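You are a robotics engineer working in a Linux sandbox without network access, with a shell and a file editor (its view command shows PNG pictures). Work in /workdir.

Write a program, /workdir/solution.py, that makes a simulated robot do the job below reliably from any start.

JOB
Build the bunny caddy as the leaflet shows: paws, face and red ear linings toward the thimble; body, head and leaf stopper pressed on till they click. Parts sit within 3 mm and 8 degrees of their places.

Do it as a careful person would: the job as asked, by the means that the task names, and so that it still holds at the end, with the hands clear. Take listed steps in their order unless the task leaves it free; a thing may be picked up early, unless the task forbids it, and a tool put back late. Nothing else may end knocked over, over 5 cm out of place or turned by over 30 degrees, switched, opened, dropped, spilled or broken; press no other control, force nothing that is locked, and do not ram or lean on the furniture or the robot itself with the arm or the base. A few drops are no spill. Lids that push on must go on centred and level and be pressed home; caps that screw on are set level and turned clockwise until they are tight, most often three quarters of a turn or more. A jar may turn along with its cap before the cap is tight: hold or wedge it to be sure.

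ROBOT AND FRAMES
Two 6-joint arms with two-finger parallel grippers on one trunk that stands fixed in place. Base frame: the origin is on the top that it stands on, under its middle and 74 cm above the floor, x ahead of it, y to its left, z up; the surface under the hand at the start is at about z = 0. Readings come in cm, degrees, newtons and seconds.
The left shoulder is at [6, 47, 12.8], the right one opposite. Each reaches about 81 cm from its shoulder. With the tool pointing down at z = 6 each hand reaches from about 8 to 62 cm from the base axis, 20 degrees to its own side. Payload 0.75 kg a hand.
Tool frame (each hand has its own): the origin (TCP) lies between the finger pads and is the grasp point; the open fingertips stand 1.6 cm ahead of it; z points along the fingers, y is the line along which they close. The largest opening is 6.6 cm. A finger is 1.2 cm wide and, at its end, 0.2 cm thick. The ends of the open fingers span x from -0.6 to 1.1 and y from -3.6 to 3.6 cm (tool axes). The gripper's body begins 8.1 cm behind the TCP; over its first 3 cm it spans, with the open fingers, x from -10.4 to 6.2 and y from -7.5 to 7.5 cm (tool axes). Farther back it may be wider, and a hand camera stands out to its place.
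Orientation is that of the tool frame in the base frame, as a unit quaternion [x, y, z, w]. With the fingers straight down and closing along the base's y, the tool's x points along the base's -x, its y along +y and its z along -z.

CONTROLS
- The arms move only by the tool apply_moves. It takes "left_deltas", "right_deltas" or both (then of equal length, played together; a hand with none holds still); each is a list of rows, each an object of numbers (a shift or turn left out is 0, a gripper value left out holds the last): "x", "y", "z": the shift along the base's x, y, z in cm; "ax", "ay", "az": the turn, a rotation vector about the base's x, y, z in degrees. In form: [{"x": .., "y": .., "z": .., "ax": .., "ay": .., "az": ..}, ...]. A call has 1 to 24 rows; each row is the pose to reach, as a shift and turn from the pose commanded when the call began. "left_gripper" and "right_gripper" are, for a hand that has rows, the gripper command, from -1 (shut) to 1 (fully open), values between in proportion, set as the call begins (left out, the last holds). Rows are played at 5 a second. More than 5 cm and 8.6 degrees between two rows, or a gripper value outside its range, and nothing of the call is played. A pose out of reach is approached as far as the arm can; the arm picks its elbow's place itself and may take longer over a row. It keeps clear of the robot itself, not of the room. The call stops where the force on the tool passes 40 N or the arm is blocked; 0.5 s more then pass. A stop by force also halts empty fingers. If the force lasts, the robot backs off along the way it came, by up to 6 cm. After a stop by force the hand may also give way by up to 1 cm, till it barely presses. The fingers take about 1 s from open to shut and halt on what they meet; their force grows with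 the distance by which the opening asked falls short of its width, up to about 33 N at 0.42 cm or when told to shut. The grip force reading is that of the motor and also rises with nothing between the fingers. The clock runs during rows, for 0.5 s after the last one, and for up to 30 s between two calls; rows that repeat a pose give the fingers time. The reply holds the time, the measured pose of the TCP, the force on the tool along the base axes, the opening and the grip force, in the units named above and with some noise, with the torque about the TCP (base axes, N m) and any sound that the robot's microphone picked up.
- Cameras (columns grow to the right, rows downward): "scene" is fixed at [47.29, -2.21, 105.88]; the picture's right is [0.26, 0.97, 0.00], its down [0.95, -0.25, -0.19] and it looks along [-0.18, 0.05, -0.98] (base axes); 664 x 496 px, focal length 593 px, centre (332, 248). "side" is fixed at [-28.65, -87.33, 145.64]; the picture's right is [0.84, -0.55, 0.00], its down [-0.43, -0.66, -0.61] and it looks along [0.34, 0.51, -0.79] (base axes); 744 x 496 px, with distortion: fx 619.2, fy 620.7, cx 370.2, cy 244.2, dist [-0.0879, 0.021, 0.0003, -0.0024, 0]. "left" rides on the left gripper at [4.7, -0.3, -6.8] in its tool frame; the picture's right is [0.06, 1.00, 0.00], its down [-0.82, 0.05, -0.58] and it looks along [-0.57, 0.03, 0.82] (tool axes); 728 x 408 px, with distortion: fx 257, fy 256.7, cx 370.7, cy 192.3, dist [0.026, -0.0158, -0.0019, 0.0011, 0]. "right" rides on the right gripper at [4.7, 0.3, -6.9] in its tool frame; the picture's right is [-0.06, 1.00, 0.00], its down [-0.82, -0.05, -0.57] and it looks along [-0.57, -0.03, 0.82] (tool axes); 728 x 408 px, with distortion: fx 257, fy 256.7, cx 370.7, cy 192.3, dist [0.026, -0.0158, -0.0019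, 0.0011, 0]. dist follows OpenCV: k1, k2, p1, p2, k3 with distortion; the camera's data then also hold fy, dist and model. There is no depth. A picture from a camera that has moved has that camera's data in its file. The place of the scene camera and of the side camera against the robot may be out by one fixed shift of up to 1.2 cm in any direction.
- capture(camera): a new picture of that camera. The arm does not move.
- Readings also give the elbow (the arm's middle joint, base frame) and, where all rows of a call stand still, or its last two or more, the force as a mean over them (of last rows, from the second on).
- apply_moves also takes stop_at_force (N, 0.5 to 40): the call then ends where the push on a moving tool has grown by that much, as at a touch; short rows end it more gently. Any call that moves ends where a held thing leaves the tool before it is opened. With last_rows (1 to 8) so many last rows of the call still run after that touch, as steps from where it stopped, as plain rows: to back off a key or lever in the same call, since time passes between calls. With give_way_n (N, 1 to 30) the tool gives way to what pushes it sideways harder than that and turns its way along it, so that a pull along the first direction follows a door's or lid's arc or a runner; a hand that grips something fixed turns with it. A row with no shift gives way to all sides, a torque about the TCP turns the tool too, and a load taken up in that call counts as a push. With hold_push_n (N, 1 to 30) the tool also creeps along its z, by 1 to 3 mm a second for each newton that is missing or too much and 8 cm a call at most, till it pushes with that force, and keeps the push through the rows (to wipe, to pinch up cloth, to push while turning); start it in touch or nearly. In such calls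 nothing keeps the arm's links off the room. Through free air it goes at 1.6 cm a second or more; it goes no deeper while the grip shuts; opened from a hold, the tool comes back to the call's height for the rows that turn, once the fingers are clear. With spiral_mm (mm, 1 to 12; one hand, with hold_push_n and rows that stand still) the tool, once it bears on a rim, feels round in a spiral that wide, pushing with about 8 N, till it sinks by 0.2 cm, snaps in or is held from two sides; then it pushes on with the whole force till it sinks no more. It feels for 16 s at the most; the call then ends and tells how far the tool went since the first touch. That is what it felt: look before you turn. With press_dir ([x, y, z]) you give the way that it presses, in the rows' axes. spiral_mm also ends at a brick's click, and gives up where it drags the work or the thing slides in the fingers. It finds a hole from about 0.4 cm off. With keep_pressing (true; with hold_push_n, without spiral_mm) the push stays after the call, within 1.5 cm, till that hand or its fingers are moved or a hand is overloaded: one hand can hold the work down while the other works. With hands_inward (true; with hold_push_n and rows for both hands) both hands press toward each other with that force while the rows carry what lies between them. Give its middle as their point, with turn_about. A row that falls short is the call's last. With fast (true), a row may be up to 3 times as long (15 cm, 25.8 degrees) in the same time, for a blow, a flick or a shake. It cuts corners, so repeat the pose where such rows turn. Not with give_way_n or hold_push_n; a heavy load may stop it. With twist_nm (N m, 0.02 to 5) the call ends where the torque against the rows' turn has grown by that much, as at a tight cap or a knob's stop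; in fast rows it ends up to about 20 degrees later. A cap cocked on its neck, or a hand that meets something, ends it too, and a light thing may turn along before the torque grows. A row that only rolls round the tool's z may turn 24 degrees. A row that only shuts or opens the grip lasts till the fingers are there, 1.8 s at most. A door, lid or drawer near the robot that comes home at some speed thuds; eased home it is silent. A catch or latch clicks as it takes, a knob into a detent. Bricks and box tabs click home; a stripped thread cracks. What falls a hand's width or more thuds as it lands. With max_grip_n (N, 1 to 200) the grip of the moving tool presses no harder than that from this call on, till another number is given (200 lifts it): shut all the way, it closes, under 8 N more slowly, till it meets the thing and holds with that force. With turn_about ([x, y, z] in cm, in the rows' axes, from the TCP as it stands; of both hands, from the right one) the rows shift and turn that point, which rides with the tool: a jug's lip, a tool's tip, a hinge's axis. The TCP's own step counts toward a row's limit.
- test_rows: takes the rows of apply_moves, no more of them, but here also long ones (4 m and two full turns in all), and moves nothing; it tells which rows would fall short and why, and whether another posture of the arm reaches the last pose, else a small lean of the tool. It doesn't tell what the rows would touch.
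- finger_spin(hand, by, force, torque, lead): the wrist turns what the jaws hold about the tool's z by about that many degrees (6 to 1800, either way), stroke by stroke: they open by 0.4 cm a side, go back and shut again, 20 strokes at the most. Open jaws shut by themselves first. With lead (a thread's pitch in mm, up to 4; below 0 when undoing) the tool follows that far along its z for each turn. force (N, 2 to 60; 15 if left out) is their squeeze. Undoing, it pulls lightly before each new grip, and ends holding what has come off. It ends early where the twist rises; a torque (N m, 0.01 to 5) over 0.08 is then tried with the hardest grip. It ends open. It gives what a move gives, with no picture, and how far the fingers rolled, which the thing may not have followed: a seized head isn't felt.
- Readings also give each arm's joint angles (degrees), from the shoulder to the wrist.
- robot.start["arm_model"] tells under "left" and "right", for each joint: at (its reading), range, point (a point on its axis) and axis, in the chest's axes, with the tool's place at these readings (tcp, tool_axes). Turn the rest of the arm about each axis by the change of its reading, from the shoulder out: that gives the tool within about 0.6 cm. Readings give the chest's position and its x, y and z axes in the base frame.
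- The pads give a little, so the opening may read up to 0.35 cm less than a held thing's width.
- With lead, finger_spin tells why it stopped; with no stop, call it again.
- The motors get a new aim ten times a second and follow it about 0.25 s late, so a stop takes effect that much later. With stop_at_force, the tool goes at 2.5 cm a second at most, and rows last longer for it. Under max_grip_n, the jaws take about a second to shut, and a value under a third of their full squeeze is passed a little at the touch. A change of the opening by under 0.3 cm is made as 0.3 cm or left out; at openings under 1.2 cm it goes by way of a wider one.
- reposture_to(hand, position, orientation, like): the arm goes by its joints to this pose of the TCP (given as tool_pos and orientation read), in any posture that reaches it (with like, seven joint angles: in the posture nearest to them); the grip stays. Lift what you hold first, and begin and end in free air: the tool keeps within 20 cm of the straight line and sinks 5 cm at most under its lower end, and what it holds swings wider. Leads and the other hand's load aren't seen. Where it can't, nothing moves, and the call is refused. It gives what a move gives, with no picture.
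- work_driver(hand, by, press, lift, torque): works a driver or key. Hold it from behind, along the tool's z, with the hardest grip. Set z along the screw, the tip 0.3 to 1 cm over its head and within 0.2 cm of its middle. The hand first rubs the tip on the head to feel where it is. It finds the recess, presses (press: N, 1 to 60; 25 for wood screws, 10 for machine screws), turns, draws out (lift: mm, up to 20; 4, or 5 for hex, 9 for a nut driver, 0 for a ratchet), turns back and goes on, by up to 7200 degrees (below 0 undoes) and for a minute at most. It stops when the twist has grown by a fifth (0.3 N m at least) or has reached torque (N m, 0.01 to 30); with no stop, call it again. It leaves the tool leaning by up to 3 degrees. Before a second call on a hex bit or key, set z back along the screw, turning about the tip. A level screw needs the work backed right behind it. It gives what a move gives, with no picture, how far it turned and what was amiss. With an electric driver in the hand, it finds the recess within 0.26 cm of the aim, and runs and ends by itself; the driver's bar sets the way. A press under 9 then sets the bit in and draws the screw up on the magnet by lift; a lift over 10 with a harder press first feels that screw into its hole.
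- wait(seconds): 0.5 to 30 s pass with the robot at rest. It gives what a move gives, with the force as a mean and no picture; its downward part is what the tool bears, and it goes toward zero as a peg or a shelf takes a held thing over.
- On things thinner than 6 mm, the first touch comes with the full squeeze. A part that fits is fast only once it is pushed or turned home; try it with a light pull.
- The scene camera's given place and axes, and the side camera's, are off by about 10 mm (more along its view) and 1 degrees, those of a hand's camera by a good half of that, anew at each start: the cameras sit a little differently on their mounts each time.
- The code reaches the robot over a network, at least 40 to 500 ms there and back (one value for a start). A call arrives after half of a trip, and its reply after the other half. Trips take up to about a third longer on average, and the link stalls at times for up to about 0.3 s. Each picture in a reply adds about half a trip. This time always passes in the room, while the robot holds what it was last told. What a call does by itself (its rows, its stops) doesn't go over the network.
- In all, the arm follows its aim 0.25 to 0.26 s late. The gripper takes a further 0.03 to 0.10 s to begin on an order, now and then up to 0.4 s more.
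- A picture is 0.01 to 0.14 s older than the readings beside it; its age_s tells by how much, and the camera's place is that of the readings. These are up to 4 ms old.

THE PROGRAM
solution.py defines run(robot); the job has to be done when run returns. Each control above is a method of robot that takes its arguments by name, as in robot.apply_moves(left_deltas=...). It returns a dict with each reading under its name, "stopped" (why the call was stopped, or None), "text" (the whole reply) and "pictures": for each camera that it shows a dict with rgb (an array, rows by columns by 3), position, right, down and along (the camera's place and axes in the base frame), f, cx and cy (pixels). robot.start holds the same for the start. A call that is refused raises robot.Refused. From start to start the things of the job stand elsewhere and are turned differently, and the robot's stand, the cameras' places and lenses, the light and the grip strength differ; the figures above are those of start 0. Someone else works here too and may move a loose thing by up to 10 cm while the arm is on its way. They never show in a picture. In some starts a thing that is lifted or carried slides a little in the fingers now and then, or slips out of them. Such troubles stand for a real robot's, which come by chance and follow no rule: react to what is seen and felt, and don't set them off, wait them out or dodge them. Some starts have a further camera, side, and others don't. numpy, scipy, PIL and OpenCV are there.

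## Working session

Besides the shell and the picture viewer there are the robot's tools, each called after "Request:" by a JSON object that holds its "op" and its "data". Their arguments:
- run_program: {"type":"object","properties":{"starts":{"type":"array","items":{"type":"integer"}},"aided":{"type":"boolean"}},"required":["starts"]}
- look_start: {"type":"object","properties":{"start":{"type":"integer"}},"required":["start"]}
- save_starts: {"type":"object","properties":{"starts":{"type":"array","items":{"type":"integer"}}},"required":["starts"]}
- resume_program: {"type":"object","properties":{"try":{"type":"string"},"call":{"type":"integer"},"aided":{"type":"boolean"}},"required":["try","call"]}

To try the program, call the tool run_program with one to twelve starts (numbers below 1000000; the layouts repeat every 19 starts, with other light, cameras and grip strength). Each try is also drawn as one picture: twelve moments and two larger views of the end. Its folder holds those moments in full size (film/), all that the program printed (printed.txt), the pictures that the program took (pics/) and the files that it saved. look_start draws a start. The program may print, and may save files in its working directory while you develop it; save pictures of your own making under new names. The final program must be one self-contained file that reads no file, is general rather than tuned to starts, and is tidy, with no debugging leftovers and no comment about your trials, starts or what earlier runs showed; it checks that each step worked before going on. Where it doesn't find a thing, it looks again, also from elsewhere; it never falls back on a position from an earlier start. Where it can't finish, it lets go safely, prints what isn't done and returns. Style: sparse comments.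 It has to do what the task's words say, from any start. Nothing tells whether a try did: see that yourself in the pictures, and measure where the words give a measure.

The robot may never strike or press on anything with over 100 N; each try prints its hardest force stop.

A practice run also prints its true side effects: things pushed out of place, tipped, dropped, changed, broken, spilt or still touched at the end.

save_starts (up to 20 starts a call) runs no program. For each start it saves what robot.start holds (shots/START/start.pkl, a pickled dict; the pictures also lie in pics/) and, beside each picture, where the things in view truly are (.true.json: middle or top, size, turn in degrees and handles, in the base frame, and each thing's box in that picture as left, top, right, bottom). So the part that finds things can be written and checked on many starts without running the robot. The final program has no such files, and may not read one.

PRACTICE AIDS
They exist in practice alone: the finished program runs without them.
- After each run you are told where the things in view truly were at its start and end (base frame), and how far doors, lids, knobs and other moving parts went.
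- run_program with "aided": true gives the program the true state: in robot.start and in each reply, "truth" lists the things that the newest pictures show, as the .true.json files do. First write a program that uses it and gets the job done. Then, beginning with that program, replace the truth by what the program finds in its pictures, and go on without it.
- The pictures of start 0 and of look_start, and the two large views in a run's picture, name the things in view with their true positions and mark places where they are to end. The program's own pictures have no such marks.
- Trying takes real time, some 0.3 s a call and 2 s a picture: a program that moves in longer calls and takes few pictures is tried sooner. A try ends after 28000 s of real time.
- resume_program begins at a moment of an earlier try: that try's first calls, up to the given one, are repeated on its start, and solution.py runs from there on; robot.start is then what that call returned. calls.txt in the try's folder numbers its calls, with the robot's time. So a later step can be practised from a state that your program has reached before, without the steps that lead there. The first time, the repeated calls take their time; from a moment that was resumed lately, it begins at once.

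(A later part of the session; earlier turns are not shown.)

```bash
cd /workdir && wc -l *.py && cat job.py
```

```text
   143 arm.py
   120 calib.py
    17 d1.py
     2 d2.py
    34 d_survey.py
    67 dev.py
   111 devrun.py
   332 find.py
   368 geo.py
   128 grip.py
   329 job.py
    54 kin.py
    47 m6.py
    80 m7.py
    13 main.py
     7 mosaic.py
    15 off.py
   133 parts.py
   301 rig.py
    42 shapes0.py
     9 show.py
  2241 solution.py
    12 t1.py
     8 t10.py
    11 t11.py
    18 t12.py
    18 t13.py
    10 t14.py
     9 t15.py
    25 t16.py
    26 t2.py
    14 t3.py
    16 t4.py
    20 t5.py
    21 t6.py
    13 t7.py
    20 t8.py
     3 t9.py
    96 vis0.py
   228 vision.py
  5161 total
from grip import *


# ---------------------------------------------------------------- the job

IN_HAND = np.array([0.5, 0.5, 0.5, 8, 8, 8])
SEEN = 0.3


class Job:
    def __init__(self, robot):
        self.rig = Rig(robot)
        self.scout = Scout(self.rig)
        self.base, self.parts = self.scout.base, self.scout.parts
        self.done = []
        self.mishaps = (Trouble, robot.Refused, np.linalg.LinAlgError)

    # Looking

    def confirm(self, part, views):
        """Refines the part's pose in fresh views; forgets it if the last of them doesn't show it there."""
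        before, others = part.pose, self.scout.others(part)
        settle_pose(part, views, others)
        T = part.pose if part.faced else spun_like(part.pose, before)
        score = Fit({part: LOOSE / 100}, views[-1:], others, (3, 2)).score[part]
        part.pose = T
        if score < 0.15:
            part.pose = before
            self.scout.forget(part)
            raise Trouble(f'the {part.name} is not where it was')

    def follow_base(self, before, apart=()):
        for part in self.done:
            if part not in apart:
                part.pose = self.base.pose @ inv(before) @ part.pose

    def measure(self, part, views):
        """Fits the part, the base and what the part goes on together; tells the part's score."""
        give = {part: IN_HAND, self.base: FLAT * [0.5, 0.5, 1, 1, 1, 0.5]}
        if part.on is not self.base:
            give[part.on] = np.array([0.3, 0.3, 0.05, 1.5, 1.5, 3])
        before = {thing: thing.pose for thing in give}
        fit = Fit(give, views, self.scout.others(*give), (10, 7, 5, 3, 2, 2), (0.08, 0.25))
        if fit.score[self.base] < 0.25 and fit.count[self.base] > 40:
            for thing in give:
                thing.pose = before[thing]
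            self.scout.find_base()
            self.follow_base(before[self.base])
            return None
        self.follow_base(before[self.base], give)
        if fit.score[part] < SEEN:
            part.pose = before[part]
        elif not part.faced:
            part.pose = spun_like(part.pose, before[part])
        return fit.score[part]

    def side_views(self, arm, part, point):
        views = []
        for _ in range(2):
            view = self.rig.watch(arm, point, min(part.shape.half[0], 1.5), [view.eye for view in views], (part, part.on),
                                  (11, 20), (12, 55))
            views += [view] * (view is not None)
        return views

    def regard(self, part, views):
        """Finds how the part sits in the fingers; with several views, also after it slid far. Tells if it is seen."""
        held, tool, others = part.pose, part.holder.tool(), self.scout.others(part)

        def refined(T):
            part.pose = T
            return Fit({part: IN_HAND}, views, others, (10, 7, 5, 3, 2), STILL).score[part], part.pose

        found = [(SEEN, held), refined(held)]
        if len(views) > 1:
            steps = np.arange(-1.8, 1.9, 0.3)
            poses = tool @ pose(PAD_X * X_AXIS + 0.5 * UP, ry(np.arange(-54, 55, 9))) @ shifted(held, -PAD_X * X_AXIS - 0.5 * UP)
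            solids = [(thing.shape, thing.pose) for thing in others]
            shifts = grid(steps, [0], steps) @ tool[:3, :3].T
            found.append(refined(inv(tool) @ best_match(part.shape, poses, shifts, views, solids)))
        score, T = max(found, key=lambda pair: pair[0])
        part.pose = T if part.faced else spun_like(T, held)
        return score > SEEN

    def check_grip(self, part):
        rig, arm = self.rig, part.holder
        rig.relax(arm)
        own = rig.capture(arm)
        if not self.regard(part, [own]):
            point = at(part.placed(rig.tools()), part.shape.middle)
            self.regard(part, self.side_views(rig.other(arm), part, point) + [own])
            rig.park(rig.other(arm))

    def seat_guess(self, part, views):
        """Puts the part on its seat's axis, as high as it looks there."""
        turned = part.goal @ pose(R=rz(azimuth((inv(part.goal) @ part.pose)[:3, 0])))
        heights = np.arange(0, part.depth, 0.4)
        solids = [(thing.shape, thing.pose) for thing in self.scout.others(part)]
        scores = match(part.shape, [turned], heights[:, None] * turned[:3, 2], views, solids)[0]
        part.pose = turned @ pose(UP * heights[(scores - 0.04 * (heights > 0)).argmax()])

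    def inspect(self, part, views):
        """Measures how the part sits; takes a closer look before it finds fault."""
        rig = self.rig
        self.seat_guess(part, views)
        if (self.measure(part, views) or 0) > SEEN and part.in_place():
            return
        views = []
        for arm in rig.arms:
            rig.park(rig.other(arm))
            views += self.side_views(arm, part, at(part.goal, part.shape.middle))
        self.seat_guess(part, views)
        if (self.measure(part, views) or 0) < SEEN:
            self.scout.forget(part)

    # Handling

    def grounded(self, part):
        """The part's pose, raised out of whatever it seems to sink into."""
        if part.engaged() or part.shape is EAR:
            return part.pose
        solids = [(t.shape, t.pose) for t in (self.base, *self.scout.boards) if t.pose is not None]
        points = at(part.pose, part.shape.cloud)
        return shifted(part.pose, UP * np.clip(-min(points[:, 2].min(), gaps(solids, points, 0).min()), 0, 0.4))

    def opening(self, arm, tool, width, most, part):
        """The widest opening, up to most beyond width, that keeps the fingers clear."""
        choices = np.minimum(width + np.linspace(most, TIGHT, 4), WIDEST)
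        clear = self.rig.clearance(arm, np.tile(arm.joints(tool), (4, 1)), choices, (part,), alone=True)
        return choices[(clear >= min(0.4, clear[-1] - 0.05)).argmax()]

    def pick(self, grips, move):
        """Takes the part up; tells False if it lies too differently from what the move was planned for."""
        rig, part, arm = self.rig, grips.part, move.arm
        rig.park(rig.other(arm))
        grip, width = inv(self.grounded(part)) @ move.pick, grips.width[move.kind]
        ready = move.pick @ pose(-UP * STANDOFF)
        view = rig.watch(arm, at(part.pose, part.shape.middle), part.shape.half.min(), [at(ready, arm.mount[:3, 3])], (part,))
        gap = self.opening(arm, move.pick, width, 1.9, part)
        rig.travel(arm, arm.joints(ready), min(gap, arm.gap))
        rig.relax(arm, gap, rows=3)
        self.confirm(part, [view] * (view is not None) + [rig.capture(arm)])
        tool = self.grounded(part) @ grip
        change = offset(tool, move.pick)
        if norm(change[:3]) > 0.7 or norm(change[3:]) > 8:
            return False
        for back, tolerance in ((2.6, ROUGH), (0.6, SNUG), (0, SNUG)):
            rig.servo(arm, tool @ pose(-UP * back), tolerance, rounds=3)
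        rig.relax(arm, 0, rows=4)
        if not width - 0.6 < arm.gap < width + 0.35:
            self.let_go(arm, part)
            return False
        rise = part.goal[:3, 2] * (part.depth + 1.5) if part.engaged() else UP * LIFT
        move.rests = [part.pose] * (not part.engaged())
        move.rests[:0] = [move.place @ inv(grip)] * (not move.seating)
        held, contact = inv(arm.tool()) @ part.pose, UP * grips.height[move.kind]
        R = held[:3, :3]
        if part.shape is not HEAD:
            R = swing(R @ grip[:3, 1], Y_AXIS) @ R
        part.pose, part.holder, arm.load = pose(at(held, contact) * [1, 0, 1] - R @ contact, R), arm, part
        arm.anchor(rig.slide(arm, shifted(arm.tool(), rise)))
        return True

    def let_go(self, arm, part):
        """Opens the hand and draws it back."""
        rig = self.rig
        part.pose, part.holder, arm.load = part.placed(rig.tools()), None, None
        rig.relax(arm, rows=2)
        rig.relax(arm, self.opening(arm, arm.tool(), arm.gap + 0.2, 1.4, part), rows=3)
        arm.anchor(rig.slide(arm, arm.tool() @ pose(-UP * STANDOFF)))

    @staticmethod
    def over(part, goal, like, rise=0):
        """The tool pose, near like, that holds the part at goal moved by rise."""
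        return shifted(goal if part.faced else spun_like(goal, like @ part.pose), rise) @ inv(part.pose)

    def put_down(self, grips, choices):
        """Sets the held part down at the first of these poses that the grip allows, else on bare table."""
        rig, part, hold = self.rig, grips.part, grips.held()
        arm = part.holder
        as_held = [rz(a) @ part.placed(rig.tools())[:3, :3] for a in range(0, 360, 45)]
        anywhere = (part.resting(xy, R) for turns in (stable(part), as_held) for xy in self.scout.spots(part) for R in turns)
        for rest in chain(choices, anywhere):
            (score,), (like,) = hold.rate(arm, rest)
            if score > -np.inf:
                break
        else:
            raise Trouble(f'there is no place to put the {part.name} down')
        rig.park(rig.other(arm))
        rig.travel(arm, arm.joints(self.over(part, rest, like, UP * LIFT)))
        self.check_grip(part)
        rig.servo(arm, self.over(part, rest, like, UP * 1.9), ROUGH, rounds=1)
        rig.sink(arm, self.over(part, rest, like), UP, np.zeros(3), 0.2, -0.35, 4)
        self.let_go(arm, part)

    def insert(self, grips, like):
        """Sets the held part on its seat; tells whether it went in."""
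        rig, part = self.rig, grips.part
        arm, near = part.holder, False

        def above(height):
            return self.over(part, part.goal, like, part.goal[:3, 2] * height)

        for _ in range(6):
            if not near:
                rig.park(rig.other(arm))
                rig.travel(arm, arm.joints(above(part.depth + LIFT)))
                self.check_grip(part)
            if rig.clearance(arm, arm.joints(above(0)), without=(part,), alone=True) < -0.15:
                (score,), (like,) = grips.held().rate(arm, part.goal, seating=True)
                if score == -np.inf:
                    return False
                near = False
                continue
            rig.servo(arm, above(part.depth + 1.1), ROUGH, rounds=2)
            rig.relax(arm)
            views = self.side_views(rig.other(arm), part, at(part.goal, UP * (part.depth + 1))) + [rig.capture(arm)]
            aimed, score = above(0), self.measure(part, views)
            near = score is not None
            if near and score < SEEN and not self.regard(part, views):
                return False
            change = offset(above(0), aimed)
            if not near or score < SEEN or norm(change[:3]) > 0.9 or norm(change[3:]) > 7:
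                continue
            rig.heard.clear()
            if rig.sink(arm, above(0), part.goal[:3, 2], part.pose[:3, 3], part.depth, -0.35, 6) < 0.65 * part.depth:
                part.clicked = rig.clicked()
                self.let_go(arm, part)
                self.inspect(part, [rig.capture(arm) for arm in rig.arms])
                return True
        return False

    def press(self, part):
        """Presses on the part's top with shut fingertips till it clicks."""
        rig = self.rig
        toward, tilt, roll = grid(np.arange(0, 360, 15), np.arange(0, 51, 5), (0, 180)).T
        tip = np.c_[PAD_X + 0.4 * np.cos(np.radians(roll)) * np.minimum(tilt / 10, 1), 0 * tilt, 1.6 + 0 * tilt]
        tools = pose(at(part.pose, UP * part.shape.high[2]), leaning(toward, tilt, roll)) @ pose(-tip)
        scores = []
        for arm in rig.arms:
            q = arm.joints(np.stack([shifted(tools, UP * h) for h in (-0.5, LIFT)]))
            clear = rig.clearance(arm, q[0], 0, (part,), alone=True)
            scores.append(np.minimum(arm.chain.room(q).min(0), 20) - tilt / 2 + 15 * np.minimum(clear, 0.8) - 99 * (clear < 0.2))
        side, best = np.unravel_index(np.argmax(scores + rig.random.uniform(0, 1, np.shape(scores))), np.shape(scores))
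        arm, tool = rig.arms[side], tools[best]
        rig.park(rig.other(arm))
        rig.travel(arm, arm.joints(shifted(tool, UP * LIFT)), 0)
        rig.servo(arm, shifted(tool, UP * 1.1), ROUGH, tip[best], 2)
        rig.heard.clear()
        rig.sink(arm, tool, UP, tip[best], 0.15, -0.7, 3)
        if not rig.clicked():
            rig.push(arm, tip[best])
        part.clicked = rig.clicked()
        rig.relax(arm)
        arm.anchor(rig.slide(arm, shifted(tool, UP * LIFT)))
        self.inspect(part, [rig.capture(arm) for arm in rig.arms])

    # The steps

    def advance(self, grips):
        """Does the next thing that the part needs; tells whether it needs nothing more."""
        part = grips.part
        if part.holder:
            self.put_down(grips, [])
        elif part.pose is None:
            self.scout.find(part)
        elif not part.in_place():
            if part.clicked and part.engaged():
                raise Trouble(f'the {part.name} has clicked but sits awry')
            move = plan(grips, self.grounded(part), self.scout.spots(part))
            if self.pick(grips, move) and not (move.seating and self.insert(grips, move.place)):
                self.put_down(grips, move.rests)
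        elif part.clicks and not part.clicked:
            self.press(part)
        else:
            return True
        return False

    def recover(self):
        """Takes stock after a mishap: the arms stop pressing, and what has left a hand counts as lost."""
        for arm in self.rig.arms:
            self.rig.relax(arm, rows=5)
            if arm.load and arm.gap < 0.25:
                self.scout.forget(arm.load)

    def mount(self, part):
        grips, reason = Grips(self.rig, part), 'it would not go home'
        for _ in range(18):
            try:
                if self.advance(grips):
                    return self.done.append(part)
            except self.mishaps as mishap:
                reason = mishap
                self.recover()
        raise Trouble(f'gave up on the {part.name}: {reason}')

    def review(self):
        """Looks the whole caddy over and takes back what no longer sits in its place."""
        rig, views = self.rig, []
        for arm in rig.arms:
            rig.park(rig.other(arm))
            for _ in range(2):
                view = rig.watch(arm, at(self.base.pose, UP * 8), 7, [view.eye for view in views], self.parts, (22, 30), (25, 65))
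                views += [view] * (view is not None)
        for part in self.parts:
            if part.on.pose is not None:
                self.inspect(part, views)
            if part.on.pose is None or part.pose is None or not part.in_place():
                self.done.remove(part)

    def build(self):
        for _ in range(3):
            for part in self.parts:
                if part not in self.done:
                    self.mount(part)
            self.review()
            if len(self.done) == len(self.parts):
                return

    def withdraw(self):
        for arm in self.rig.arms:
            for _ in range(3):
                try:
                    self.recover()
                    if arm.load:
                        self.put_down(Grips(self.rig, arm.load), [])
                    self.rig.park(arm)
                    break
                except self.mishaps as mishap:
                    print('While withdrawing:', mishap)
```

```bash
cd /workdir && cat rig.py arm.py
```

```text
from arm import *


# ---------------------------------------------------------------- moving and looking

# What a move puts up with: cm aside, cm in height, degrees.
ROUGH, SNUG, STRAIGHT, FINE = (np.repeat(row, (2, 1, 3)) for row in
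                               ((0.15, 0.2, 1.5), (0.08, 0.08, 1.2), (0.08, 0.05, 0.5), (0.04, 0.06, 1)))


class Rig:
    """Both arms and their cameras among the things on the table."""

    def __init__(self, robot):
        self.robot = robot
        self.arms = [Arm(robot.start, name) for name in ('left', 'right')]
        self.random = np.random.default_rng(0)
        self.things = []
        self.fixtures = [(POLE, np.eye(4))] + [(PEDESTAL, pose(arm.chain.shoulder * [1, 1, 0])) for arm in self.arms]
        self.unknown = []
        self.heard = []

    def other(self, arm):
        return self.arms[1 - self.arms.index(arm)]

    def tools(self):
        return {arm: arm.tool() for arm in self.arms}

    def solids(self, without=()):
        tools = self.tools()
        return [(t.shape, t.placed(tools)) for t in self.things if t.pose is not None and t not in without]

    def clearance(self, arm, q, gap=None, without=(), alone=False, load=None):
        """The least gap between the arm at each q and everything else, apart from the things in without."""
        centres, radii, own = arm.spheres(q, arm.gap if gap is None else gap)
        if load is not None:
            beads, sizes = load.shape.beads
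            centres = np.concatenate([at(arm.tool(q) @ load.pose, beads), centres], -2)
            radii = np.r_[sizes, radii]
        room = self.solids((*without, arm.load)) + self.unknown + self.fixtures
        least = np.minimum(gaps(room, centres, radii), centres[..., 2] - radii).min(-1)
        least = np.minimum(least, own + 1.5)
        if not alone:
            least = np.minimum(least, self.apart(centres, radii, self.other(arm)))
        return np.where(arm.chain.room(q) > 0, least, -9)

    @staticmethod
    def apart(centres, radii, other, q=None):
        theirs, sizes, _ = other.spheres(other.q if q is None else q, other.gap)
        theirs, sizes = theirs[1::2], sizes[1::2] + 0.5
        squares = (centres ** 2).sum(-1)[..., None] + (theirs ** 2).sum(-1) - 2 * centres @ theirs.T
        return ((np.sqrt(np.maximum(squares, 0)) - sizes).min(-1) - radii).min(-1) - 1

    def take(self, reply):
        for arm in self.arms:
            arm.read(reply)
        self.heard += [reply['heard']] if reply.get('heard') else []
        return reply

    def play(self, arm, path, gap=None, **options):
        """Commands these joint vectors in turn; tells why the move stopped, if it did."""
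        if gap is not None:
            options[arm.name + '_gripper'] = float(np.clip(2 * gap / WIDEST - 1, -1, 1))
        for i in range(0, len(path), 20):
            origin, piece = arm.chain.tool(arm.command), np.asarray(path[i:i + 20])
            rows = [dict(zip(('x', 'y', 'z', 'ax', 'ay', 'az'), offset(T, origin).tolist()))
                    for T in arm.chain.tool(piece)]
            reply = self.take(self.robot.apply_moves(**{arm.name + '_deltas': rows}, **options))
            arm.command = piece[-1]
            if reply['stopped'] or 'commanded pose is now' in reply['text']:
                arm.command = arm.q
                return reply['stopped'] or 'fell short'
        return None

    def drive(self, arm, path, gap=None, **options):
        stopped = self.play(arm, path, gap, **options)
        if stopped:
            raise Trouble(f'the {arm.name} arm was stopped: {stopped}')

    def glide(self, arm, knots, gap=None):
        """Moves through the joint vectors knots, easing in and out."""
        knots = np.array([arm.command, *knots])
        s = np.linspace(0, len(knots) - 1, 20 * len(knots))
        fine = np.stack([np.interp(s, np.arange(len(knots)), joint) for joint in knots.T], 1)
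        T = arm.chain.tool(fine)
        turned = norm(turn_of(T[1:, :3, :3] @ np.swapaxes(T[:-1, :3, :3], 1, 2)))
        rows = np.maximum.reduce([norm(np.diff(T[:, :3, 3], axis=0)) / 4.4, turned / 7.6,
                                  np.abs(np.diff(fine, axis=0)).max(1) / 10])
        way = np.r_[0, np.cumsum(rows + 1e-9)]
        n = int(np.ceil(way[-1])) + 2
        speed = np.minimum(np.minimum(np.arange(n) + 1, np.arange(n, 0, -1)), 3)
        marks = np.cumsum(speed) / speed.sum() * way[-1]
        path = np.stack([np.interp(marks, way, joint) for joint in fine.T], 1)
        self.drive(arm, [*path, path[-1]], gap)
        arm.anchor(np.sign(path[-1] - path[-3]) * (np.abs(path[-1] - path[-3]) > 0.6))

    def slide(self, arm, T, step=0.6, **options):
        """Moves the tool straight to T, leading each joint by its lag."""
        here = arm.tool()
        way = offset(T, here)
        n = int(max(norm(way[:3]) / step, norm(way[3:]) / 4)) + 1
        path = arm.joints(np.array([nudged(here, way * k / n) for k in range(n + 1)]))
        rate = np.diff(path, axis=0)
        if arm.chain.room(path).min() < -2 or np.abs(rate).max() > 15:
            raise Trouble(f'the {arm.name} arm cannot reach there')
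        ways = np.sign(rate) * (np.abs(rate) * n > STIR)
        path = path[1:] + arm.lead(ways)
        self.drive(arm, [*path, path[-1], path[-1]], **options)
        return ways[-1]

    def servo(self, arm, T, tolerance, point=(0, 0, 0), rounds=6):
        """Brings that point of the tool to its place at T through free air; tells the error left, in tolerances."""
        far = offset(T, arm.tool())
        if norm(far[:3]) > 0.7 or norm(far[3:]) > 2.5:
            arm.anchor(self.slide(arm, T))
        for left in range(rounds, -1, -1):
            here, before = arm.tool(), arm.q
            error = np.r_[at(T, point) - at(here, point), offset(T, here)[3:]]
            step = arm.trim(error, at(here, point), tolerance, arm.lead())
            if np.abs(error / tolerance).max() < 1 or not left or not step.any():
                return np.abs(error / tolerance).max()
            ways = np.sign(step)
            turning = ways * (arm.command - before) < -0.5 * arm.lag
            self.drive(arm, [np.where(ways, before + 0.9 * step + ways * arm.lag, arm.command)] * 3)
            short = ways * (0.9 * step - arm.q + before)
            arm.lag = np.clip(arm.lag + 0.3 * short * turning, 0.5 * LAG, 1.6 * LAG)
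            arm.anchor(ways)

    def sink(self, arm, T, axis, tip, mouth, floor, force):
        """Feeds the tool's point tip down the axis through its place at T, steering it while it is above mouth.

        Ends at floor or where it is held up with about that force, and tells the height that it got to.
        """
        def height():
            return (at(arm.tool(), tip) - at(T, tip)) @ axis

        lead, behind, waits = arm.lead(), 0, 3
        for _ in range(45):
            here, before = arm.tool(), height()
            free = before > mouth + 0.3
            if before < floor or behind > (1.3 if free else force / 10):
                break
            aside = (at(T, tip) + before * axis - at(here, tip)) * (before > mouth and (free or not behind))
            feed = 0.5 if before > mouth + 0.9 or floor + 1 < before < mouth - 0.4 else 0.25
            if waits and before < mouth + 0.5 and norm(aside) > 0.07:
                feed, waits = 0, waits - 1
            error = np.r_[0.75 * aside - feed * axis, offset(T, here)[3:] * (not behind)]
            step = arm.trim(error, at(here, tip), FINE if abs(before - mouth - 0.15) < 0.45 else STRAIGHT, lead)
            ways = np.sign(step)
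            lead, earlier = np.where(ways, ways * arm.lag, lead), lead
            self.drive(arm, [arm.command + step + lead - earlier] * 3)
            gained = before - height()
            if gained > 0.6 * feed > 0:
                behind = 0
                if free:
                    arm.command = arm.q + lead
            elif feed:
                behind += feed - gained
        return height()

    def push(self, arm, tip, most=36):
        """Pushes down with the tool's point tip, harder and harder, till something clicks or gives way."""
        start, q, point, heard = arm.command, arm.q, at(arm.tool(), tip), len(self.heard)
        for force in np.arange(4, 70, 3):
            start = start + 0.7 * (q - arm.q) * [1, 0, 1, 1, 1, 1]
            stopped = self.play(arm, [start + arm.strain(-UP * force, point)] * 4)
            if stopped or len(self.heard) > heard or arm.force[2] > most or norm(at(arm.tool(), tip) - point) > 0.8:
                break

    def clicked(self):
        return any('snap' in sound or 'click' in sound for sound in self.heard)

    def relax(self, arm, gap=None, rows=1, **options):
        """Commands the pose that the arm has got to, so that it neither creeps nor presses."""
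        return self.play(arm, [arm.q] * rows, gap, **options)

    def route(self, arm, goal):
        """Joint vectors that lead clear of everything to goal, or None."""
        start = arm.q
        ends = self.clearance(arm, np.array([start, goal]), load=arm.load)
        tips = arm.tool(np.array([start, goal]))[:, :3, 3]

        def free(a, b):
            q = a + (b - a) * np.linspace(0, 1, 3 + int(np.abs(b - a).max() / 2.5))[:, None]
            away = norm(arm.tool(q)[:, None, :3, 3] - tips)
            need = np.minimum(1.5, (ends - 0.15 + 0.15 * away).min(1))
            return (self.clearance(arm, q, load=arm.load) >= need).all()

        if free(start, goal):
            return [goal]
        raised = [arm.joints(shifted(arm.tool(q), UP * h + 0.5 * h * unit(arm.chain.shoulder - arm.tool(q)[:3, 3])))
                  for h in (5, 10, 16) for q in (start, goal)]
        share = self.random.uniform(0, 1, (150, 1))
        vias = np.vstack([*raised, arm.home, start + (goal - start) * share
                          + self.random.normal([0, -12, -8, 0, 0, 0], [15, 15, 18, 25, 25, 25], (150, 6))])
        vias = vias[self.clearance(arm, vias, load=arm.load) >= 1.5]

        def length(a, b):
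            return norm((a - b) * [1, 1, 1, 0.4, 0.4, 0.2])

        vias = vias[np.argsort(length(vias, start) + length(vias, goal))][:70]
        leaving, arriving = [], []
        for via in vias:
            out, back = free(start, via), free(via, goal)
            if out and back:
                return [via, goal]
            if out:
                for second in arriving[:3]:
                    if free(via, second):
                        return [via, second, goal]
                leaving.append(via)
            if back:
                for first in leaving[:3]:
                    if free(first, via):
                        return [first, via, goal]
                arriving.append(via)
        return None

    def travel(self, arm, goal, gap=None):
        knots = self.route(arm, goal)
        if knots is None:
            raise Trouble(f'no free way for the {arm.name} arm')
        self.glide(arm, knots, gap)

    def park(self, arm):
        if np.abs(arm.q - arm.home).max() > 3:
            self.travel(arm, arm.home)

    def capture(self, arm, calibrated=True):
        picture = self.robot.capture(camera=arm.name)['pictures'][arm.name]
        T = arm.tool() @ arm.mount
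        if arm.gains is None:
            arm.gains = white_balance(View(picture, T))
        robot = self.fixtures + self.other(arm).bulk() + (arm.bulk() if calibrated else [])
        view = View(picture, T, arm.gains, self.tools(), robot)
        view.q = arm.q
        if not calibrated:
            view.block_dark()
        return view

    def viewpoints(self, arm, targets, distances, elevations, off_axis=(42, 56), n=9000):
        """Random joint vectors from which the camera sees one of the targets past its fingers."""
        def between(span):
            return self.random.uniform(*span, n)

        sight = leaning(between((-180, 180)), 90 - between(elevations), between((-180, 180)))
        R = sight @ rx(between((-12, 12))) @ ry(between(off_axis))
        targets = np.reshape(targets, (-1, 3))
        eyes = targets[self.random.integers(len(targets), size=n)] - sight[:, :, 2] * between(distances)[:, None]
        q = arm.joints(pose(eyes - R @ arm.mount[:3, 3], R))
        q = q[(arm.chain.room(q) > 3) & (np.abs(q[:, 3]) < 120) & (eyes[:, 0] < 62)][:1000]
        return q[self.clearance(arm, q) >= 1.5]

    def go_to_one(self, arm, choices):
        """Travels to the first of these joint vectors that has a free way."""
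        for q in choices[:6]:
            knots = self.route(arm, q)
            if knots is not None:
                self.glide(arm, knots)
                return True
        return False

    def watch(self, arm, point, size, earlier=(), hidden=(), distances=(11, 19), elevations=(25, 88)):
        """A close view of what lies round point, from where it adds most to the views from the earlier eyes."""
        q = self.viewpoints(arm, point, distances, elevations, off_axis=(3, 58))[:400]
        if not len(q):
            return None
        eyes = (arm.tool(q) @ arm.mount)[:, :3, 3]
        probes = point + size * unit(grid((-1, 0, 1), (-1, 0, 1), (-0.3, 0.5)))
        framed, distance = in_sight(arm, q, probes)
        solids = self.solids(hidden) + self.fixtures + self.other(arm).bulk()
        clear = np.array([cast_all(solids, p, unit(eyes - p))[0] for p in probes]).T > distance
        seen = (framed & clear).mean(1)

        def information(eye):
            u = unit(eye - point)
            return (np.eye(3) - u[..., None] * u[..., None, :]) * (15 / norm(eye - point))[..., None, None] ** 2

        total = 0.15 * np.eye(3) + sum(map(information, earlier)) + information(eyes) * seen[:, None, None] ** 3
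        doubt = np.log(np.linalg.det(total[:, :2, :2]) * np.linalg.det(total))
        order = np.argsort(0.12 * effort(arm, q) - doubt)
        if self.go_to_one(arm, q[order[seen[order] > 0.4]]):
            self.relax(arm)
            return self.capture(arm)
        return None


def effort(arm, q):
    """Roughly the seconds that a move to q takes."""
    return np.abs((q - arm.q) * [1, 1, 1, 0.7, 0.7, 0.6]).max(-1) / 30


def in_sight(arm, q, X):
    """Which points the camera at each q has in the free part of its picture, and their distances."""
    T = arm.tool(q)
    rays = at(inv(T), X) - arm.mount[:3, 3]
    C = rays @ arm.mount[:3, :3]
    framed = (np.abs(C[..., 0]) < 1.3 * C[..., 2]) & (np.abs(C[..., 1]) < 0.68 * C[..., 2])
    beyond = -rays[..., 0] > 0.72 * rays[..., 2]
    between = np.abs(rays[..., 1]) < 0.045 * arm.gap * rays[..., 2]
    return framed & (beyond | between), norm(rays)
from kin import *
from vision import *


# ---------------------------------------------------------------- arms

class Trouble(Exception):
    pass


def finger_spheres():
    """Spheres that fill the +y finger of the shut gripper, with a little to spare."""
    rows = []
    for z in (1.45, 1.05, 0.55, -0.1, -0.9, -1.9, -3.1, -4.3, -5.4):
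        s = min((1.6 - z) / 6.1, 1)
        r = 0.13 + 0.95 * s
        low, high = -0.25 - 2.45 * s + r, 0.8 + 2.1 * s - r
        rows += [(x, r + 0.35 * s, z, r + 0.04 + 0.35 * s) for x in np.linspace(low, high, 3)]
    return np.array(rows + [(x, y, -7.3, 1.8) for x in (-1.1, 1.1) for y in (1.4, 3)])


FINGER = finger_spheres()
FINGER_HULL = np.array([(x, y, z) for z, xs, ys in ((1.6, (-0.3, 0.85), (0, 0.3)), (-4.5, (-2.7, 2.9), (0.3, 2.5)),
                                                    (-5.8, (-2.6, 2.9), (0.35, 2.6))) for x in xs for y in ys])
PALM = np.array([(x, y, -10.1, 2.5) for x in (-1.8, 1.8) for y in (-5.8, -2.9, 0, 2.9, 5.8)]
                + [(-8.8, 0, -11.7, 3.3), (-6.5, 0, -14, 3.5), (4.7, 0, -8.4, 2.3), (4.5, 0, -11.5, 2.8),
                   (0, 0, -13.8, 4.6)])
HAND = np.vstack([FINGER, FINGER * [1, -1, 1, 1], PALM])
JAWS = np.repeat([Y_AXIS, -Y_AXIS, 0 * Y_AXIS], [len(FINGER), len(FINGER), len(PALM)], 0)
# Share of the way from shoulder to elbow, or from elbow to wrist, and radius.
UPPER_ARM = np.array([(0.55, 6.5), (0.8, 7), (1, 6.5)])
FOREARM = np.array([(0.2, 5.5), (0.4, 5), (0.6, 4.5), (0.8, 4.5), (1, 5)])
# What may be wrong in an arm's readings: joint zeros, the camera's mount, the stand's place and tilt.
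DOUBT = np.array([1.5, 1, 1, 3, 3, 3, 0.5, 0.5, 0.5, 0.4, 0.4, 0.4, 0.5, 0.5, 0.4, 0.3, 0.3])
# Degrees by which friction holds each joint behind its command, and the least turn that counts as a move.
LAG = np.array([0.17, 0.85, 0.35, 0.12, 0.12, 0.15])
STIR = np.array([0.03, 0.06, 0.05, 0.12, 0.12, 0.2])
# N cm per degree.
STIFFNESS = np.array([75, 400, 400, 30, 65, 30])
SUBSETS = grid(*[(0, 1)] * 6)
WIDEST = 6.6


def hand_centres(gap):
    return HAND[:, :3] + np.multiply.outer(gap / 2, JAWS)


def camera_pose(picture):
    U, _, V = np.linalg.svd(np.c_[picture['right'], picture['down'], picture['along']])
    return pose(picture['position'], U @ V)


def from_segment(P, a, b):
    d = (b - a)[..., None, :]
    P = P - a[..., None, :]
    return norm(P - d * np.clip((P * d).sum(-1) / (d * d).sum(-1), 0, 1)[..., None])


class Arm:
    """Joint vectors are as read; poses are true ones, as far as the calibration knows."""

    def __init__(self, start, name):
        self.name = name
        self.chain = Chain(start['arm_model'][name], start['chest position'])
        self.read(start)
        self.command = self.q
        self.given_mount = inv(self.chain.tool(self.q)) @ camera_pose(start['pictures'][name])
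        self.correct(np.zeros(len(DOUBT)))
        self.gains, self.load = None, None
        self.lag = LAG
        self.home = self.chain.joints(pose([24, 40 * self.chain.side, 26], leaning(-20 * self.chain.side, 0)))

    def read(self, reply):
        T = pose(reply[self.name + '_tool_pos'], Rotation.from_quat(reply[self.name + '_orientation']).as_matrix())
        self.q = self.chain.joints(T)
        self.gap = reply[self.name + '_finger_gap']
        self.force = np.array(reply.get(self.name + '_mean force', reply[self.name + '_force']), float)

    def lead(self, ways=0):
        """How far the command must be ahead of each joint to move it that way, or how far it is now."""
        return np.where(ways, ways * self.lag, np.clip(self.command - self.q, -self.lag, self.lag))

    def anchor(self, ways):
        """After a move through free air, takes the command to be just the lag ahead of each joint that was driven."""
        self.command = self.q + self.lead(ways)

    def strain(self, force, point):
        """The joint offsets with which the arm puts that force on point."""
        _, origins, axes = self.chain.forward(self.q + self.fault[:6])
        return np.cross(axes, point - origins) @ force / STIFFNESS

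    def trim(self, error, point, tolerance, lead):
        """The joint steps that best remove the error at point; sticky joints are left alone where others will do."""
        J = self.sensitivity(self.q, point)[:, :6] / tolerance[:, None]
        used = J * SUBSETS[:, None]
        across = np.swapaxes(used, 1, 2)
        steps = np.linalg.solve(across @ used + np.eye(6), across @ (error / tolerance)[:, None])[..., 0]
        slack = self.lag - np.sign(steps) * lead
        doubt = SUBSETS * (0.02 + 0.08 * self.lag + 0.2 * slack) * norm(J.T)
        return steps[(norm(steps @ J.T - error / tolerance) ** 2 + norm(doubt) ** 2).argmin()]

    def correct(self, fault):
        self.fault = fault
        self.mount = nudged(self.given_mount, fault[6:12])
        shoulder = pose(self.chain.shoulder)
        self.stand = nudged(shoulder, np.r_[fault[12:], 0]) @ inv(shoulder)

    def tool(self, q=None):
        return self.stand @ self.chain.tool((self.q if q is None else q) + self.fault[:6])

    def joints(self, T):
        return self.chain.joints(inv(self.stand) @ T) - self.fault[:6]

    def sensitivity(self, q, point):
        """How each fault shifts a point that rides with the camera, and turns it."""
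        T, origins, axes = self.chain.forward(q + self.fault[:6])
        R = T[:3, :3].T

        def turning(axes, origins):
            return np.c_[np.radians(np.cross(axes, point - origins)), axes]

        return np.vstack([turning(axes, origins), np.c_[R, 0 * R], turning(R, at(T, self.mount[:3, 3])),
                          np.eye(3, 6), turning(np.eye(2, 3), self.chain.shoulder)]).T

    def spheres(self, q, gap):
        """Centres and radii of the spheres of the hand and then the links, and the hand's gap to those links."""
        T, origins, _ = self.chain.forward(q + self.fault[:6])
        shoulder, elbow, wrist = (origins[..., i, :] for i in (0, 2, 3))
        links = [a[..., None, :] + rows[:, :1] * (b - a)[..., None, :]
                 for a, b, rows in ((shoulder, elbow, UPPER_ARM), (elbow, wrist, FOREARM))]
        centres = at(self.stand, np.concatenate([at(T, hand_centres(gap)), *links], -2))
        palm = at(T, PALM[:-1, :3])
        own = np.minimum(from_segment(palm, shoulder, elbow) - 7, from_segment(palm, elbow, wrist) - 2.6) - PALM[:-1, 3]
        return centres, np.r_[HAND[:, 3], UPPER_ARM[:, 1], FOREARM[:, 1]], own.min(-1)

    def bulk(self, q=None):
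        """The arm as solids, for what it hides from a camera."""
        T = self.tool(q)
        finger = FINGER_HULL + [0, self.gap / 2, 0]
        centres, radii, _ = self.spheres(self.q if q is None else q, self.gap)
        rest = slice(2 * len(FINGER), None)
        return [(Shape(Hull(finger), Hull(finger * [1, -1, 1])), T),
                (Shape(*(Ball(c, 0.85 * r, NONE, gap=9) for c, r in zip(centres[rest], radii[rest]))), np.eye(4))]
```

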